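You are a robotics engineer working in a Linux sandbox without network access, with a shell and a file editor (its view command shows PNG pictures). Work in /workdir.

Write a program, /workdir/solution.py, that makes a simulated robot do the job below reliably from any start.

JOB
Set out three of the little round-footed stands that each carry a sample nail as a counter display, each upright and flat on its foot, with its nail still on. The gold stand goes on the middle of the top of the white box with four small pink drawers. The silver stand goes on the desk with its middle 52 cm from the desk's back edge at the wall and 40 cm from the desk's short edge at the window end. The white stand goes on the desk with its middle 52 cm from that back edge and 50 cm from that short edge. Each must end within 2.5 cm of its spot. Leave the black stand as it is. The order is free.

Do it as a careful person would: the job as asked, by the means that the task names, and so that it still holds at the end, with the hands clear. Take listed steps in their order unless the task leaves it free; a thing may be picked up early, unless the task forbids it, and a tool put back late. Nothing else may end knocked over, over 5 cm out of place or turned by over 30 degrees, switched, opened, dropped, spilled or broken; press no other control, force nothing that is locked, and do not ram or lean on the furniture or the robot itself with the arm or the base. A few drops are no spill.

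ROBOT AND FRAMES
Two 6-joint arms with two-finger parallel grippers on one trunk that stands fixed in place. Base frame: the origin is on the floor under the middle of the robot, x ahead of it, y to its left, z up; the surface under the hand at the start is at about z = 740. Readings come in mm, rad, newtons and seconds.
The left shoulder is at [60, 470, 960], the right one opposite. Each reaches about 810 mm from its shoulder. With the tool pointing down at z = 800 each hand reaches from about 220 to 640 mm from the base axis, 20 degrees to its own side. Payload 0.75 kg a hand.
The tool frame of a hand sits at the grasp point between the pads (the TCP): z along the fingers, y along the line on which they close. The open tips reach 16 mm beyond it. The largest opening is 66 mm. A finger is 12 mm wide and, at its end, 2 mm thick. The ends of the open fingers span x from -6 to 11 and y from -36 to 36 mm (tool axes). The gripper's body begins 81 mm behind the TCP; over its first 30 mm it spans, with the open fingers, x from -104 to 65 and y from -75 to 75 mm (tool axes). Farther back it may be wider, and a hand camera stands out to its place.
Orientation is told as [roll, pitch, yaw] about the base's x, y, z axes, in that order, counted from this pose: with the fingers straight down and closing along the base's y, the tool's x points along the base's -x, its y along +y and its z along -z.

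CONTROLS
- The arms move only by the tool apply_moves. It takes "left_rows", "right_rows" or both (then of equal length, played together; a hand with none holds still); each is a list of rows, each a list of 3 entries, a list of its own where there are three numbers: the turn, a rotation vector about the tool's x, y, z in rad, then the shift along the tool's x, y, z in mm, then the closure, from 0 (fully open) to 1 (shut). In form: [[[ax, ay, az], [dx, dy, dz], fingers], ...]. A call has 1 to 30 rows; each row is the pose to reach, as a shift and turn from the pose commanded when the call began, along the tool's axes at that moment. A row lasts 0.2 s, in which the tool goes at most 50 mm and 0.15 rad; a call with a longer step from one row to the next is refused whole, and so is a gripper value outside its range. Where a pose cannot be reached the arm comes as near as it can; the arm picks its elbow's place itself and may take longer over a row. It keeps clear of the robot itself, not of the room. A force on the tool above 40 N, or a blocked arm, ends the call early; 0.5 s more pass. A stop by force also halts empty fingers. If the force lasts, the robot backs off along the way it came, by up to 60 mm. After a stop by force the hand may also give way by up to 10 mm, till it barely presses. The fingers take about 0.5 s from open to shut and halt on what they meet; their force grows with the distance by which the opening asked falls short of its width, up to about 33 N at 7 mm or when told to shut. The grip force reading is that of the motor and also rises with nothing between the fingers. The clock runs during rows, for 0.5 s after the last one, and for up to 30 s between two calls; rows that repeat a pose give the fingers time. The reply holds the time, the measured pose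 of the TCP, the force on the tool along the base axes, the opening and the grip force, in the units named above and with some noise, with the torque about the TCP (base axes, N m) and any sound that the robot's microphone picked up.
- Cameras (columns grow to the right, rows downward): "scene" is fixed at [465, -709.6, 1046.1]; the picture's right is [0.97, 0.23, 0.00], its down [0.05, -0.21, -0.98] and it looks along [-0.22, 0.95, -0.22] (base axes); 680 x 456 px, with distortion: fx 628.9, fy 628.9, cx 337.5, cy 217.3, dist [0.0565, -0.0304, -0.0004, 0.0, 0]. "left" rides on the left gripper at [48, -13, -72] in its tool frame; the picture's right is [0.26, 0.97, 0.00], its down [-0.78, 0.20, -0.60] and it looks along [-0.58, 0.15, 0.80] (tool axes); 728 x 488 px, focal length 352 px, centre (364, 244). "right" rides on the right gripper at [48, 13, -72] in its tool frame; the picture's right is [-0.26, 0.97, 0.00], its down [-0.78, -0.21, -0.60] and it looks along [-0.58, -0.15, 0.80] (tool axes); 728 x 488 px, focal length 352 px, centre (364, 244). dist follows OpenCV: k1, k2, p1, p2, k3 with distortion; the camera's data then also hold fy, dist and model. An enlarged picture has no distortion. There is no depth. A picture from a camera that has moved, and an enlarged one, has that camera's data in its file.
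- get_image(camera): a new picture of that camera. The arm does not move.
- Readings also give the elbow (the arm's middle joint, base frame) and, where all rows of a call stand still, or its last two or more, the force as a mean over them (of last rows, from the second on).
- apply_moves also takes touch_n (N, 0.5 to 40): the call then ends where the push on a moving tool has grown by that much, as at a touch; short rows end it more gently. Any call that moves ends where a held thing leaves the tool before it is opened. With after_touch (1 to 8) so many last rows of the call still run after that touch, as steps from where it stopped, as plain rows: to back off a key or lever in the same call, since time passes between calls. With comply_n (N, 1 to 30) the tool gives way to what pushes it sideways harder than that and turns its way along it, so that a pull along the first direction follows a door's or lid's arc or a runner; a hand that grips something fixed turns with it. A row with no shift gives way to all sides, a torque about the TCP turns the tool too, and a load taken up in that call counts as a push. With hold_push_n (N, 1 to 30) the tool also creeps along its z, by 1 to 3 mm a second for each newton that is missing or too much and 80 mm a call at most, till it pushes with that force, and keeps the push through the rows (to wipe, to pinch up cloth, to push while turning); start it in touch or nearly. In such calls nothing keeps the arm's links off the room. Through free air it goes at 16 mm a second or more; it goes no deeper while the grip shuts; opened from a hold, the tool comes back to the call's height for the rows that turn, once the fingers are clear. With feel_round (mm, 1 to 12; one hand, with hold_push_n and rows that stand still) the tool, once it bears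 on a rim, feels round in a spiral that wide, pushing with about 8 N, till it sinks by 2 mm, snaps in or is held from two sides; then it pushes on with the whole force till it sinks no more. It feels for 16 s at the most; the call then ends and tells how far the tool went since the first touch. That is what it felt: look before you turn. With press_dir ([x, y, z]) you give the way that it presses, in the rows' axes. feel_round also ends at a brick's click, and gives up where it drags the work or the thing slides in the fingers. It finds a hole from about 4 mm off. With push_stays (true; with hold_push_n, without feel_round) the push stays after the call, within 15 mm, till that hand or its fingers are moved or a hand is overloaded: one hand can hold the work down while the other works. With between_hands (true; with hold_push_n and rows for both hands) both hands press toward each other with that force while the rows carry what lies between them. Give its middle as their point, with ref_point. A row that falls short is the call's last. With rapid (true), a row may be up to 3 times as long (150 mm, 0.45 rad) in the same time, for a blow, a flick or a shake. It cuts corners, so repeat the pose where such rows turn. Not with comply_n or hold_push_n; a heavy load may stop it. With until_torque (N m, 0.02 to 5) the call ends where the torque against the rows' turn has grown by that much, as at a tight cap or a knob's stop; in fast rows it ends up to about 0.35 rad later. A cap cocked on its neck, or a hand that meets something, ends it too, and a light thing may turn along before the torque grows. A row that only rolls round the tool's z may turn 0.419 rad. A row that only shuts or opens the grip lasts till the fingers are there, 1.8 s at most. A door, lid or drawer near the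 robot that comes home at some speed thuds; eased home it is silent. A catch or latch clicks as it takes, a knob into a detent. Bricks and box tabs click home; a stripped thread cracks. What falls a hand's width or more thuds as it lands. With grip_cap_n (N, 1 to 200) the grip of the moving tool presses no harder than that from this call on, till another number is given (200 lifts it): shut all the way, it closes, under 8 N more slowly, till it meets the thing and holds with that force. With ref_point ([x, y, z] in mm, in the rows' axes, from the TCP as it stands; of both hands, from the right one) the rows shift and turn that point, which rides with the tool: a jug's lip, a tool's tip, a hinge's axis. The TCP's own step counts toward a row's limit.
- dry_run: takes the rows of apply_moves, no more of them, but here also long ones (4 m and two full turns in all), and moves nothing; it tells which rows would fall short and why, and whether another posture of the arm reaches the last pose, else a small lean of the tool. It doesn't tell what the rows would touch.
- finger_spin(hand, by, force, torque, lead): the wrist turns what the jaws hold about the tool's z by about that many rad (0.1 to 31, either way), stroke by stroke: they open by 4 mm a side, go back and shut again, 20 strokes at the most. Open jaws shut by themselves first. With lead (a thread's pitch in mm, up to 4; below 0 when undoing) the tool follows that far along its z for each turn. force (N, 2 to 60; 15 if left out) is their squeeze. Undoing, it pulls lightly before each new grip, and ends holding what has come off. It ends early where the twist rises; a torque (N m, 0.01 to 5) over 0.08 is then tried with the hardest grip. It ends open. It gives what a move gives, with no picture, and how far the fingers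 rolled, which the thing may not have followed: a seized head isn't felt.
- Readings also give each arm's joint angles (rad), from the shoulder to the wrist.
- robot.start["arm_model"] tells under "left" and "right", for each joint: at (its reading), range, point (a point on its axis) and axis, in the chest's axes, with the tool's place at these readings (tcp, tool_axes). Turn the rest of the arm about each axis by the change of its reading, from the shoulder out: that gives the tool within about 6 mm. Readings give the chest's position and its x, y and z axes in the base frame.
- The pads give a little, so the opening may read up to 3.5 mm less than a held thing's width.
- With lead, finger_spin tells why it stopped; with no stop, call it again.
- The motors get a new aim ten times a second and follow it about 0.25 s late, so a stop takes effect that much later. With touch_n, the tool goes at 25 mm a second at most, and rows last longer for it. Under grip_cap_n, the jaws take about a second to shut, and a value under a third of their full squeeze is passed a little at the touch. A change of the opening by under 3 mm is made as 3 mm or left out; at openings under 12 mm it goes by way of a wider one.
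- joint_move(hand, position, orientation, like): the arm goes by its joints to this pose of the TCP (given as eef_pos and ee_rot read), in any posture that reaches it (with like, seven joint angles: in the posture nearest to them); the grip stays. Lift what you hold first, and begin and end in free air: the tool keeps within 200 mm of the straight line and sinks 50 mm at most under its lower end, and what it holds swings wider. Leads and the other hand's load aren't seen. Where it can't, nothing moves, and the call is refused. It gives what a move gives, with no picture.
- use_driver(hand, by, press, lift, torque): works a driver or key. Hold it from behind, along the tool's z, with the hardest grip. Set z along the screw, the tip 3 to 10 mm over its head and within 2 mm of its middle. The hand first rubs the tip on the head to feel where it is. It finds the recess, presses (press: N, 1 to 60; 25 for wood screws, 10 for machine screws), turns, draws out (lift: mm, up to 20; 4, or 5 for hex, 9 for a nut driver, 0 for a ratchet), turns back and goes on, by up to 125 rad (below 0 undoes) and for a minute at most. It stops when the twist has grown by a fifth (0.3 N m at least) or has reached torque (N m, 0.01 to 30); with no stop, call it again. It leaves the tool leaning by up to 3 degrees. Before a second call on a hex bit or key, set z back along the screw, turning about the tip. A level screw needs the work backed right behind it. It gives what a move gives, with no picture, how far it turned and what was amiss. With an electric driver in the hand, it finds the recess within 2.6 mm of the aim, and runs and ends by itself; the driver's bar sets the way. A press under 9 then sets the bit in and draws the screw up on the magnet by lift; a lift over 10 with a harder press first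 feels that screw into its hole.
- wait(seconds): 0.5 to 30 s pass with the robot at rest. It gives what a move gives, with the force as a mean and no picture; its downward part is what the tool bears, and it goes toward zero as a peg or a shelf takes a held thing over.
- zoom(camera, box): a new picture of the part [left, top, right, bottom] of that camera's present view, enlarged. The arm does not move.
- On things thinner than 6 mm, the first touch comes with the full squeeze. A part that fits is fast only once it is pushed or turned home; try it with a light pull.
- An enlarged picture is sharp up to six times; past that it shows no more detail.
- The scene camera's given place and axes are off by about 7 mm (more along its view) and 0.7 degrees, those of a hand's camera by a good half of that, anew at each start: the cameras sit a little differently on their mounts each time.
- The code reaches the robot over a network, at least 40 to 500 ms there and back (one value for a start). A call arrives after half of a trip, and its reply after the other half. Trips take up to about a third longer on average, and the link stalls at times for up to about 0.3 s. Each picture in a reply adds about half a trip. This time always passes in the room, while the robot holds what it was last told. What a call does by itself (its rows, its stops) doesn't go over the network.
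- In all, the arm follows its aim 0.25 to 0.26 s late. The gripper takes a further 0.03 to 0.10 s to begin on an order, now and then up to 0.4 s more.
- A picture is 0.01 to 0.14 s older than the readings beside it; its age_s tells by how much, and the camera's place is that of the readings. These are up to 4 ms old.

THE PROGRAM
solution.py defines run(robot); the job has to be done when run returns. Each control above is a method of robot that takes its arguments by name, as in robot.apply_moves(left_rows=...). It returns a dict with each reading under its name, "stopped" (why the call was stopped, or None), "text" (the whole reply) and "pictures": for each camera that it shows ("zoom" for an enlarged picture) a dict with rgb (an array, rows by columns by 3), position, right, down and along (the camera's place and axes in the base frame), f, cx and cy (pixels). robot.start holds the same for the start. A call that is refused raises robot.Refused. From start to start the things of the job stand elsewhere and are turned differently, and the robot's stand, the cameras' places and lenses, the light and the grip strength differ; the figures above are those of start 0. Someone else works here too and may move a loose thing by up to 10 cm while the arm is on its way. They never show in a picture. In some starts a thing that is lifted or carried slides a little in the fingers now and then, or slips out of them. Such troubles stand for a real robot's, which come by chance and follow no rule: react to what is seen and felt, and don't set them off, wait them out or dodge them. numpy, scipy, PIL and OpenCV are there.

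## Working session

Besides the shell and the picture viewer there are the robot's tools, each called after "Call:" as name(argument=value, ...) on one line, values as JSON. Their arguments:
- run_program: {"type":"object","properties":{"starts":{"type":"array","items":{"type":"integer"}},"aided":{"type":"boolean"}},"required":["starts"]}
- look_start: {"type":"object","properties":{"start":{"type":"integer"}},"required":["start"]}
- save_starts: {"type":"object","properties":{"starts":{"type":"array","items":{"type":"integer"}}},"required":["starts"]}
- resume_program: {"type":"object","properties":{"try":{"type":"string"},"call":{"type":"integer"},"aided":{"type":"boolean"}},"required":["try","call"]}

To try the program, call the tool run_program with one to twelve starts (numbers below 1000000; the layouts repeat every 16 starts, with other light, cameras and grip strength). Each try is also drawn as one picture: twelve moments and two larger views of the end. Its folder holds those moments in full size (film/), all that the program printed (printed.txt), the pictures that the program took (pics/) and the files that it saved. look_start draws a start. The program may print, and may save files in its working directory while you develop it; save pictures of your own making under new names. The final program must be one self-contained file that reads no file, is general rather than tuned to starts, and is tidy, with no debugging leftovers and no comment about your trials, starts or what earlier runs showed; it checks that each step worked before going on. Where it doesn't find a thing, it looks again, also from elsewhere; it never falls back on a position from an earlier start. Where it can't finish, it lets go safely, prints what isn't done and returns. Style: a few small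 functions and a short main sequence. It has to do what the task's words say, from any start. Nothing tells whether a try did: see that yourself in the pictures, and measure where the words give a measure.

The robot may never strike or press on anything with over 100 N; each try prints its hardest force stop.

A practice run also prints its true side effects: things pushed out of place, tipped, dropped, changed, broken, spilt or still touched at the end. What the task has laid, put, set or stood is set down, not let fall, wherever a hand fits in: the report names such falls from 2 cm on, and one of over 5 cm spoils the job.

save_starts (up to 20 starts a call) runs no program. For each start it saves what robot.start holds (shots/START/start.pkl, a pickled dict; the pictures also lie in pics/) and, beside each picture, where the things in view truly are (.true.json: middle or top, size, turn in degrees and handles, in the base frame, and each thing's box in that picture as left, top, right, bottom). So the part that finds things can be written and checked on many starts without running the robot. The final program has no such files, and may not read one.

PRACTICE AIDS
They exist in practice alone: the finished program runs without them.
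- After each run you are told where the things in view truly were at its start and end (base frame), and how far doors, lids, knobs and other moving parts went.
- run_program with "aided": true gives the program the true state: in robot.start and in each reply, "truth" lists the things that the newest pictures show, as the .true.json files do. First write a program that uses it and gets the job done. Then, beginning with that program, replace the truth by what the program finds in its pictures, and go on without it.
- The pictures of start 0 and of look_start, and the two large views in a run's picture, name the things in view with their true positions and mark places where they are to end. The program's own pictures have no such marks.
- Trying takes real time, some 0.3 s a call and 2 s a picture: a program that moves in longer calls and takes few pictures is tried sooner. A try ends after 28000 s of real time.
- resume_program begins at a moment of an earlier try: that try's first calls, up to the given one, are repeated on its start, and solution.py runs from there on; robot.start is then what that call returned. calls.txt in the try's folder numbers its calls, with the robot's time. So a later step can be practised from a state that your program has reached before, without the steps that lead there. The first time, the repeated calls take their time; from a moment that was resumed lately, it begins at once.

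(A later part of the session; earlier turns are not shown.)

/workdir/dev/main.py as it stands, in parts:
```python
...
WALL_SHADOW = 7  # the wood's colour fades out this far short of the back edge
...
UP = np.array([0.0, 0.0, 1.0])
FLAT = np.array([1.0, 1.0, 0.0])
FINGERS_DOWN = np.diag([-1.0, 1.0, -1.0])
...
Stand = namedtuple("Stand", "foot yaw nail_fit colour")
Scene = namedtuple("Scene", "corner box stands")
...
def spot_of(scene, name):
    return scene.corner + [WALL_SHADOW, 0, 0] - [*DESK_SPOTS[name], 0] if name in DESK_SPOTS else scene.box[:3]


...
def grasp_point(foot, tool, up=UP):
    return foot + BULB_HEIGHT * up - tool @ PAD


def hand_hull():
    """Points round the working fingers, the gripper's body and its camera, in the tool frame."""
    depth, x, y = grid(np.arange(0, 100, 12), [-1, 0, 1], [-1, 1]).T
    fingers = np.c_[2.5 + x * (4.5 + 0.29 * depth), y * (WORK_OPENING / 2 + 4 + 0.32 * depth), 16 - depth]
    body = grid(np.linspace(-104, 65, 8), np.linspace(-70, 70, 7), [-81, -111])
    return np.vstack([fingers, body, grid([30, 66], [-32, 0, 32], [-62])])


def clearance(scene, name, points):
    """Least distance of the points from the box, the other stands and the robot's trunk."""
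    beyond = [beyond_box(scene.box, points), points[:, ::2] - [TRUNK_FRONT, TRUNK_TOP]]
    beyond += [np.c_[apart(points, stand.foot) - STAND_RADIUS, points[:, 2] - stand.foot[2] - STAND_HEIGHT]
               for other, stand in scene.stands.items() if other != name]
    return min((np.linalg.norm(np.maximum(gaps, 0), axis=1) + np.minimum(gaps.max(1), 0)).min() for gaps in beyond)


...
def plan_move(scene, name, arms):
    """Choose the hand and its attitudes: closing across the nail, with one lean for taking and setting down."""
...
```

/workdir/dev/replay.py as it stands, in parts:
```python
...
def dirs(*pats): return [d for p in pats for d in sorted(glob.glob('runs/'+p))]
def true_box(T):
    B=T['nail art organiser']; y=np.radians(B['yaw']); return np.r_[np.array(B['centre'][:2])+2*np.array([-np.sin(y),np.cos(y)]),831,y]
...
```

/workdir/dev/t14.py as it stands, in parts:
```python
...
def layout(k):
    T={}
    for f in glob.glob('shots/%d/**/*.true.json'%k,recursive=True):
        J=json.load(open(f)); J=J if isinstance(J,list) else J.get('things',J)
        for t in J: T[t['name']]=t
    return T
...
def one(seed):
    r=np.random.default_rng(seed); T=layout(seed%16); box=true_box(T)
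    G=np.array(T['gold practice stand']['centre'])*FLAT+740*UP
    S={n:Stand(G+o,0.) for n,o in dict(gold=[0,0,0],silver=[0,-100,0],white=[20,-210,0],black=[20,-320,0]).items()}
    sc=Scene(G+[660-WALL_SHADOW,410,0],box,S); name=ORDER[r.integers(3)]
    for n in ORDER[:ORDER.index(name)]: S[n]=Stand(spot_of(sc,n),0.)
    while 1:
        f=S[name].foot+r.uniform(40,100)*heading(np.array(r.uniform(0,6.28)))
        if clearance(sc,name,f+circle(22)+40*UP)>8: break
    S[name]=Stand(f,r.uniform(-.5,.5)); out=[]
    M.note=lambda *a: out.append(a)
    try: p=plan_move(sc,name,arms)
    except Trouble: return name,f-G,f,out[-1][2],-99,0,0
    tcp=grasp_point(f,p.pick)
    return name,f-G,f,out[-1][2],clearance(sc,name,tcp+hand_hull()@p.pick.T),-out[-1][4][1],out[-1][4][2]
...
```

Call:
run_program(starts=[212,213,215], aided=true)

```text
start 212: the program ran to its end; ended at 207 s after 157 calls; force stops 0; side effects: none; picture: runs/016_start212/film.png
truly, at the start (base frame, mm): gold practice stand middle [390.0, 90.0, 761.0], turned -90.0 degrees; nail art organiser middle [503.0, 239.0, 785.0], turned 80.0 degrees; silver practice stand middle [390.0, -10.0, 761.0], turned -90.0 degrees; manicure desk top [655.0, -450.0, 740.0], turned -90.0 degrees; white practice stand middle [410.0, -120.0, 761.0], turned -90.0 degrees; natural practice nail middle [390.0, -10.0, 782.0], turned -90.0 degrees; rough-edged practice nail middle [410.0, -120.0, 782.0], turned -90.0 degrees; natural practice nail middle [390.0, 90.0, 782.0], turned -90.0 degrees; used practice nail middle [410.0, -230.0, 782.0], turned -90.0 degrees; tips drawer middle [499.0, 198.0, 800.0], slid to 0.0 (shut 0.0, open 75.0); black practice stand middle [410.0, -230.0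, 761.0], turned -90.0 degrees; tape drawer middle [513.0, 279.0, 800.0], slid to 0.0 (shut 0.0, open 75.0); case catch middle [499.0, 383.0, 842.0], turned to 0.0 degrees (shut 0.0, open 90.0); tools drawer middle [499.0, 198.0, 757.0], slid to 0.0 (shut 0.0, open 75.0); spare drawer middle [513.0, 279.0, 757.0], slid to 0.0 (shut 0.0, open 75.0); pad dish middle [552.0, -150.0, 748.0], turned -90.0 degrees
truly, at the end (base frame, mm): gold practice stand middle [500.0, 237.0, 852.0], turned -91.0 degrees; nail art organiser middle [503.0, 239.0, 785.0], turned 80.0 degrees; silver practice stand middle [527.0, 100.0, 761.0], turned -62.0 degrees; manicure desk top [655.0, -450.0, 740.0], turned -90.0 degrees; white practice stand middle [529.0, 6.0, 761.0], turned -88.0 degrees; case catch middle [499.0, 383.0, 842.0], turned to 0.0 degrees (shut 0.0, open 90.0); natural practice nail middle [500.0, 237.0, 873.0], turned -91.0 degrees; used practice nail middle [410.0, -230.0, 782.0], turned -90.0 degrees; tape drawer middle [513.0, 279.0, 800.0], slid to 0.0 (shut 0.0, open 75.0); black practice stand middle [410.0, -230.0, 761.0], turned -90.0 degrees; case lid middle [588.0, 425.0, 832.0], turned to -0.0 degrees (shut 0.0, open 100.0); tips drawer middle [499.0, 198.0, 800.0], slid to 0.0 (shut 0.0, open 75.0); spare drawer middle [513.0, 279.0, 757.0], slid to 0.0 (shut 0.0, open 75.0); tools drawer middle [499.0, 198.0, 757.0], slid to 0.0 (shut 0.0, open 75.0); travel case middle [583.0, 425.0, 788.0], turned -90.0 degrees
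truly, parts that move: tips drawer slides from 0 (shut) to 75 (open) mm: 0 at the start, 0 to 0 on the way, 0 at the end; tape drawer slides from 0 (shut) to 75 (open) mm: 0 at the start, 0 to 0 on the way, 0 at the end; case catch turns from 0 (shut) to 90 (open) degrees: 0 at the start, 0 to 0 on the way, 0 at the end; tools drawer slides from 0 (shut) to 75 (open) mm: 0 at the start, 0 to 0 on the way, 0 at the end; spare drawer slides from 0 (shut) to 75 (open) mm: 0 at the start, 0 to 0 on the way, 0 at the end; dispenser lid turns from 0 (shut) to 125 (open) degrees: 0 at the start, 0 to 0 on the way, 0 at the end; sixty second key slides from 0 (shut) to 2 (open) mm: -0 at the start, -0 to -0 on the way, -0 at the end; case lid turns from 0 (shut) to 100 (open) degrees: -0 at the start, -0 to -0 on the way, -0 at the end

start 213: the program ran to its end; ended at 299 s after 216 calls; force stops 0; side effects: none; picture: runs/016_start213/film.png
truly, at the start (base frame, mm): gold practice stand middle [290.0, 90.0, 761.0], turned -90.0 degrees; nail art organiser middle [391.0, 246.0, 785.0], turned 51.0 degrees; silver practice stand middle [290.0, -10.0, 761.0], turned -90.0 degrees; manicure desk top [555.0, -450.0, 740.0], turned -90.0 degrees; white practice stand middle [310.0, -120.0, 761.0], turned -90.0 degrees; tips drawer middle [368.0, 212.0, 800.0], slid to 0.0 (shut 0.0, open 75.0); tape drawer middle [419.0, 276.0, 800.0], slid to 0.0 (shut 0.0, open 75.0); tools drawer middle [368.0, 212.0, 757.0], slid to 0.0 (shut 0.0, open 75.0); natural practice nail middle [290.0, 90.0, 782.0], turned -90.0 degrees; sixty second key middle [570.0, 207.0, 848.0], slid to -0.0 (shut 0.0, open 2.0); case catch middle [399.0, 383.0, 842.0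], turned to 0.0 degrees (shut 0.0, open 90.0); thirty second key middle [570.0, 293.0, 848.0], slid to -0.0 (shut 0.0, open 2.0); rough-edged practice nail middle [310.0, -120.0, 782.0], turned -90.0 degrees; empty polish bottle brush cap middle [565.0, 95.0, 783.0], turned -90.0 degrees; natural practice nail middle [290.0, -10.0, 782.0], turned -90.0 degrees; empty polish bottle middle [565.0, 95.0, 767.0], turned -90.0 degrees
truly, at the end (base frame, mm): gold practice stand middle [392.0, 244.0, 852.0], turned -92.0 degrees; nail art organiser middle [391.0, 246.0, 785.0], turned 51.0 degrees; silver practice stand middle [433.0, 95.0, 761.0], turned -52.0 degrees; manicure desk top [555.0, -450.0, 740.0], turned -90.0 degrees; white practice stand middle [427.0, -3.0, 761.0], turned -85.0 degrees; case catch middle [399.0, 383.0, 842.0], turned to 0.0 degrees (shut 0.0, open 90.0); natural practice nail middle [392.0, 244.0, 873.0], turned -92.0 degrees; case lid middle [488.0, 425.0, 832.0], turned to -0.0 degrees (shut 0.0, open 100.0); used practice nail middle [310.0, -230.0, 782.0], turned -90.0 degrees; black practice stand middle [310.0, -230.0, 761.0], turned -90.0 degrees; travel case middle [483.0, 425.0, 788.0], turned -90.0 degrees; thirty second key middle [570.0, 293.0, 848.0], slid to -0.0 (shut 0.0, open 2.0); cotton pad middle [450.0, -270.0, 741.0], its own corners [[413.0, -257.0, 741.0], [430.0, -304.0, 741.0], [487.0, -283.0, 741.0], [470.0, -236.0, 741.0]], 100% lying open; sixty second key middle [570.0, 207.0, 848.0], slid to -0.0 (shut 0.0, open 2.0); natural practice nail middle [433.0, 95.0, 782.0], turned -52.0 degrees; pad dish middle [452.0, -150.0, 748.0], turned -90.0 degrees
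truly, parts that move: tips drawer slides from 0 (shut) to 75 (open) mm: 0 at the start, 0 to 0 on the way, 0 at the end; tape drawer slides from 0 (shut) to 75 (open) mm: 0 at the start, 0 to 0 on the way, 0 at the end; tools drawer slides from 0 (shut) to 75 (open) mm: 0 at the start, 0 to 0 on the way, 0 at the end; sixty second key slides from 0 (shut) to 2 (open) mm: -0 at the start, -0 to -0 on the way, -0 at the end; case catch turns from 0 (shut) to 90 (open) degrees: 0 at the start, 0 to 0 on the way, 0 at the end; thirty second key slides from 0 (shut) to 2 (open) mm: -0 at the start, -0 to -0 on the way, -0 at the end; dispenser lid turns from 0 (shut) to 125 (open) degrees: 0 at the start, 0 to 0 on the way, 0 at the end; spare drawer slides from 0 (shut) to 75 (open) mm: 0 at the start, 0 to 0 on the way, 0 at the end

start 215: the program ran to its end; ended at 449 s after 360 calls; force stops 4, the hardest at 40 N; side effects: none; picture: runs/016_start215/film.png
truly, at the start (base frame, mm): gold practice stand middle [390.0, 40.0, 761.0], turned -90.0 degrees; nail art organiser middle [479.0, 198.0, 785.0], turned -129.0 degrees; silver practice stand middle [390.0, -60.0, 761.0], turned -90.0 degrees; white practice stand middle [410.0, -170.0, 761.0], turned -90.0 degrees; natural practice nail middle [390.0, 40.0, 782.0], turned -90.0 degrees; tape drawer middle [451.0, 168.0, 800.0], slid to 0.0 (shut 0.0, open 75.0); rough-edged practice nail middle [410.0, -170.0, 782.0], turned -90.0 degrees; used practice nail middle [410.0, -280.0, 782.0], turned -90.0 degrees; natural practice nail middle [390.0, -60.0, 782.0], turned -90.0 degrees; spare drawer middle [451.0, 168.0, 757.0], slid to 0.0 (shut 0.0, open 75.0); black practice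 stand middle [410.0, -280.0, 761.0], turned -90.0 degrees; tools drawer middle [502.0, 232.0, 757.0], slid to 0.0 (shut 0.0, open 75.0); case catch middle [499.0, 333.0, 842.0], turned to 0.0 degrees (shut 0.0, open 90.0); pad dish middle [552.0, -200.0, 748.0], turned -90.0 degrees; cotton pad middle [552.0, -200.0, 745.0], its own corners [[518.0, -181.0, 745.0], [527.0, -230.0, 745.0], [586.0, -220.0, 745.0], [577.0, -170.0, 745.0]], 100% lying open; dispenser lid middle [664.0, -170.0, 838.0], turned to 0.0 degrees (shut 0.0, open 125.0)
truly, at the end (base frame, mm): gold practice stand middle [481.0, 195.0, 852.0], turned -91.0 degrees; nail art organiser middle [479.0, 198.0, 785.0], turned -129.0 degrees; silver practice stand middle [545.0, 48.0, 761.0], turned -33.0 degrees; manicure desk top [655.0, -500.0, 740.0], turned -90.0 degrees; white practice stand middle [534.0, -45.0, 761.0], turned -84.0 degrees; case catch middle [499.0, 333.0, 842.0], turned to 0.0 degrees (shut 0.0, open 90.0); used practice nail middle [410.0, -280.0, 782.0], turned -90.0 degrees; natural practice nail middle [481.0, 195.0, 873.0], turned -91.0 degrees; black practice stand middle [410.0, -280.0, 761.0], turned -90.0 degrees; tips drawer middle [502.0, 232.0, 800.0], slid to 0.0 (shut 0.0, open 75.0); tape drawer middle [451.0, 168.0, 800.0], slid to 0.0 (shut 0.0, open 75.0); case lid middle [588.0, 375.0, 832.0], turned to -0.0 degrees (shut 0.0, open 100.0); tools drawer middle [502.0, 232.0, 757.0], slid to 0.0 (shut 0.0, open 75.0); spare drawer middle [451.0, 168.0, 757.0], slid to 0.0 (shut 0.0, open 75.0); travel case middle [584.0, 375.0, 788.0], turned -90.0 degrees; cotton pad middle [550.0, -320.0, 741.0], its own corners [[513.0, -307.0, 741.0], [530.0, -354.0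, 741.0], [587.0, -333.0, 741.0], [570.0, -286.0, 741.0]], 100% lying open
truly, parts that move: tape drawer slides from 0 (shut) to 75 (open) mm: 0 at the start, 0 to 0 on the way, 0 at the end; spare drawer slides from 0 (shut) to 75 (open) mm: 0 at the start, 0 to 0 on the way, 0 at the end; tools drawer slides from 0 (shut) to 75 (open) mm: 0 at the start, 0 to 0 on the way, 0 at the end; case catch turns from 0 (shut) to 90 (open) degrees: 0 at the start, 0 to 0 on the way, 0 at the end; dispenser lid turns from 0 (shut) to 125 (open) degrees: 0 at the start, 0 to 0 on the way, 0 at the end; sixty second key slides from 0 (shut) to 2 (open) mm: -0 at the start, -0 to -0 on the way, -0 at the end; thirty second key slides from 0 (shut) to 2 (open) mm: -0 at the start, -0 to -0 on the way, -0 at the end; tips drawer slides from 0 (shut) to 75 (open) mm: 0 at the start, 0 to 0 on the way, 0 at the end
Trouble: the right arm was stopped: stopped in row 3 (right hand): the force on the tool passed its limit at 40 N (the readings are from after the stop); the commanded pose is now the measured one.
Trouble: no hand has the reach and the room for the silver stand.
Trouble: the right arm was stopped: stopped in row 3 (right hand): the force on the tool passed its limit at 40 N (the readings are from after the stop); the commanded pose is now the measured one.
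Trouble: the right arm was stopped: stopped in row 2 (right hand): the force on the tool passed its limit at 40 N (the readings are from after the stop); the commanded pose is now the measured one.
```

```bash
cd /workdir; f=runs/016_start215/log.txt; grep -e '^SCENE' -e '^plan' -e '^hold' -e '^touch' -e '^TROUBLE' $f | sed 's/ 740\.0*//g; s/black \[[^]]*\]//; s/white \[[^]]*\]//;s/gold \[[^]]*\]//' | cut -c1-90; for n in $(grep -n 'mv.*stopped in row' $f | cut -d: -f1 | head -3); do sed -n "$((n-3)),$((n+1))p" $f | cut -c7-135; echo; done
```

```text
SCENE [1045.5  447.5 ] [484.1 193.0 831.0   0.9] silver [394. -64.]    ['silver', 'white',
plan silver 30.1 right [ -0.0 -40.0   2.2] [ -0.0 -40.0  60.0]
hold [7.2 3.2 3.8] 762.0 [532.5  47.5]
touch [  2.9   2.1 -10.3]
SCENE [1046.3  447.5 ] [484.7 192.9 831.0   0.9]   silver [548.  45.]  ['silver', 'white',
plan white 2.48 right [ -0.0 -24.0   5.2] [ -0.0 -24.0  10.0]
hold [3.27 3.19 1.33] 762.0 [533.3 -52.5]
touch [ 1.89  1.26 -2.10]
SCENE [1044.5  447.2 ] [481.6 194.5 831.0   0.9]   silver [545.  47.]  ['silver', 'gold']
plan gold 7.6 left [ -0.0 -20.0   0.3] [  0.0 -20.0   0.0]
hold [ 1.0 -4.2  1.3] 853.0 [481.6 194.5 831.0]
touch [ 1.54 -1.10 -0.80]
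SCENE [1047.1  447.3 ] [485.4 193.0 831.0   0.9]    silver [550.  44.] ['silver']
plan silver 191.8 right [ -0.0 -40.0  51.0] [ -0.0 -40.0  40.0]
hold [-4.4  6.3 -4.2] 762.0 [534.1  47.3]
TROUBLE the right arm was stopped: stopped in row 3 (right hand): the force on the tool pa
SCENE [1046.1  447.5 ] [484.2 192.9 831.0   0.9] silver [544.  41.]    ['silver']
plan silver 322.8 right [  0.0 -40.0  72.6] [  0.0 -40.0  30.0]
TROUBLE no hand has the reach and the room for the silver stand
SCENE [1048.5  446.9 ] [486.4 191.7 831.0   0.9]    silver [547.  39.] ['silver']
plan silver 145.2 right [  0.0 -40.0  51.0] [  0.0 -40.0  30.0]
hold [-4.0  7.3 -5.5] 762.0 [535.5  46.9]
touch [1.30 1.80 0.20]
TROUBLE the right arm was stopped: stopped in row 3 (right hand): the force on the tool pa
SCENE [1046.5  447.1 ] [484.1 193.3 831.0   0.9]    silver [548.  42.] ['silver']
plan silver 174.2 right [  0.0 -40.0  51.4] [  0.0 -40.0  30.0]
hold [-5.3  5.6 -5.7] 762.0 [533.5  47.1]
touch [ 2.90  2.70 -0.70]
TROUBLE the right arm was stopped: stopped in row 2 (right hand): the force on the tool pa
SCENE [1046.3  446.5 ] [484.7 192.7 831.0   0.9]    silver [549.  45.] []
mv 212 r 262.1 [0.00 0.00 0.00] -> [545.1  49.6 769.3] [0.9, -39.3, 50.5] F [-11.6 -11.4   4.8] 12.5 11.7 
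-4.4  6.3 -4.2] 762.0 [534.1  47.3 740.0]
mv 213 r 263.2 [-13.9   0.3 -17.0] -> [542.5  46.3 768.2] [0.9, -37.6, 50.6] F [ 5.8  4.3 -6.8] 12.1 15.1 
mv 214 r 264.4 [-17.4   0.3 -15.7] -> [542.3  46.8 779.5] [1.1, -38.1, 50.5] F [-21.7 -21.8   3.1] 12.1 15.4 stopped in row 3 (ri
mv 215 r 265.4 [-7.3  0.2 -9.3] -> [540.3  44.8 775.2] [1.2, -37.4, 50.5] F [10.0 10.4 -5.5] 12.1 15.2  stops so far: 1, the hard

mv 214 r 264.4 [-17.4   0.3 -15.7] -> [542.3  46.8 779.5] [1.1, -38.1, 50.5] F [-21.7 -21.8   3.1] 12.1 15.4 stopped in row 3 (ri
mv 215 r 265.4 [-7.3  0.2 -9.3] -> [540.3  44.8 775.2] [1.2, -37.4, 50.5] F [10.0 10.4 -5.5] 12.1 15.2  stops so far: 1, the hard
mv 216 r 266.5 [-12.0  -0.0 -11.1] -> [539.2  43.7 777.0] [1.2, -36.6, 50.6] F [ 14.8  14.5 -10.4] 12.1 15.7  stops so far: 1, th
mv 217 r 268.2 [-12.0  -0.2  -8.9] -> [542.9  46.0 793.3] [1.0, -38.1, 50.2] F [ 1.50  1.70 -1.20] 12.1 15.3 stopped in row 3 (ri
mv 218 r 269.3 [0.00 0.00 0.00] -> [542.9  46.0 793.3] [1.0, -38.1, 50.2] F [-0.90 -1.30 -0.30] 48.1 0.10  stops so far: 2, the h

mv 274 r 339.1 [-16.6   0.5 -15.5] -> [540.4  43.0 778.7] [1.7, -36.7, 49.8] F [ 9.4 10.3 -9.7] 11.8 13.6  stops so far: 2, the h
mv 275 r 340.1 [-9.9 -0.1 -6.7] -> [543.7  44.2 791.3] [1.5, -37.8, 49.5] F [22.9 24.1 -8.2] 11.8 13.6  stops so far: 2, the hard
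c 276 get_image gold p [481.0, 195.0, 852.0] t0 y-91.0 nail a [479.0, 198.0, 785.0] t0 y-129.0 silver [543.0, 43.0, 785.0] t2 y-3
mv 277 r 341.2 [ 1.2 15.8  1.1] -> [541.0  46.9 791.3] [1.8, -37.8, 43.9] F [6.5 5.4 0.1] 11.8 13.3 stopped in row 3 (right hand)
mv 278 r 342.2 [ 0.80 -0.03  1.03] -> [541.2  47.0 791.4] [2.1, -37.8, 43.7] F [ -9.7 -10.0   2.0] 11.8 13.4  stops so far: 3, th
```

```bash
cd /workdir; cat > dev/t19.py <<'EOF'
"""force reading against wrist distance; first-placement errors"""
from replay import *
import re
from main import *
def nums(s): return np.array([float(x) for x in re.findall(r'-?\d+\.?\d*',s)])
R=[]
for d in dirs(*sys.argv[1:]):
    for l in open(d+'/log.txt'):
        if l.startswith('      mv'):
            x=nums(l.split('->')[1]); s=1 if l.split()[2]=='l' else -1
            tool=Rotation.from_euler('xyz',x[3:6],degrees=True).as_matrix()@FINGERS_DOWN
            R.append((np.linalg.norm(x[:3]-200*tool[:,2]-[60,470*s,960]),np.linalg.norm(x[6:9])))
R=np.array(R)
for a in range(520,606,8):
    f=R[(R[:,0]>=a)&(R[:,0]<a+8),1]
    if len(f): print(a,len(f),np.percentile(f,[50,90,100]).round())
EOF
python3 dev/t19.py '008*' '009*' '01*'; cat > dev/t20.py <<'EOF'
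"""nominal plans for silver, and corrections"""
from t14 import *
def one(k):
    T=layout(k); box=true_box(T); G=np.array(T['gold practice stand']['centre'])*FLAT+740*UP; o=''
    S={n:Stand(G+o,0.05,1,0) for n,o in dict(gold=[0,0,0],silver=[0,-100,0],white=[20,-210,0],black=[20,-320,0]).items()}
    sc=Scene(G+[660-WALL_SHADOW,410,0],box,S); out=[]; M.note=lambda *a: out.append(a); spot=spot_of(sc,'silver')
    for step in range(2):
        try: p=plan_move(sc,'silver',arms)
        except Trouble: return o+' none'
        a=out[-1]; P=[(grasp_point(f,t),t) for f,t in((S['silver'].foot,p.pick),(spot,p.place))]
        o+=' | %s c%3d l%2d y%3d>%3d w%d cl%d'%(a[3][0],a[2],round(-a[4][1]),a[4][2],a[5][2],max(np.linalg.norm(c-200*t[:,2]-p.arm.shoulder) for c,t in P),min(clearance(sc,'silver',c+hand_hull()@t.T) for c,t in P))
        S['silver']=Stand(spot+[15,0,0],np.radians(a[5][2]-a[4][2]),1,0); S['white']=Stand(spot_of(sc,'white'),0,1,0); S['gold']=Stand(box[:3],0,1,0)
    return '%2d'%k+o
if __name__=='__main__': print(*Pool(2).map(one,range(16)),sep='\n')
EOF
sed -i 's/Stand(G+o,0\.)/Stand(G+o,0.,1,0)/; s/Stand(spot_of(sc,n),0\.)/Stand(spot_of(sc,n),0.,1,0)/; s/Stand(f,r.uniform(-.5,.5))/Stand(f,r.uniform(-.5,.5),1,0)/' dev/t14.py; OMP_NUM_THREADS=1 python3 dev/t20.py
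```

```text
520 179 [14. 23. 26.]
528 237 [18. 23. 28.]
536 280 [16. 24. 28.]
544 488 [20. 23. 29.]
552 264 [13. 24. 30.]
560 400 [16. 26. 32.]
568 252 [13. 29. 34.]
576 184 [15. 29. 36.]
584 87 [17. 33. 39.]
592 17 [15. 27. 34.]
600 15 [20. 27. 27.]
 0 | r c 13 l28 y  2> 59 w539 cl21 | r c 19 l20 y 57> 70 w574 cl20
 1 | r c 12 l32 y  2> 50 w563 cl22 | r c 42 l36 y 32> 39 w567 cl15
 2 | l c  1 l16 y  2>  0 w514 cl26 | l c  0 l20 y -2>  0 w485 cl38
 3 | l c  9 l20 y  2> 40 w562 cl19 | l c  5 l20 y 37> 40 w567 cl21
 4 | l c 16 l32 y  2> 30 w567 cl16 | l c 22 l40 y 27> 29 w567 cl14
 5 | l c 10 l16 y  2> 40 w521 cl18 | l c  6 l20 y 37> 40 w527 cl19
 6 | r c  8 l32 y  2> 30 w563 cl20 | r c 13 l36 y 27> 29 w564 cl17
 7 | r c 30 l40 y  2> 59 w576 cl30 | r c131 l40 y 42> 40 w583 cl7
 8 | l c  1 l16 y  2>  0 w514 cl26 | l c  0 l20 y -2>  0 w485 cl31
 9 | r c 11 l32 y  2> 40 w565 cl20 | r c 20 l36 y 37> 29 w564 cl14
10 | r c 30 l40 y  2> 59 w576 cl23 | r c131 l40 y 42> 40 w583 cl7
11 | r c 16 l20 y  2> 49 w571 cl19 | r c 28 l32 y 32> 40 w550 cl17
12 | r c 12 l24 y  2> 60 w552 cl22 | r c 20 l24 y 57> 60 w561 cl16
13 | r c 16 l20 y  2> 49 w571 cl19 | r c 14 l24 y 47> 50 w567 cl16
14 | r c  9 l32 y  2> 30 w563 cl19 | r c 13 l36 y 27> 29 w564 cl17
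15 | r c  8 l32 y  2> 30 w563 cl22 | r c 12 l36 y 27> 19 w564 cl17
```

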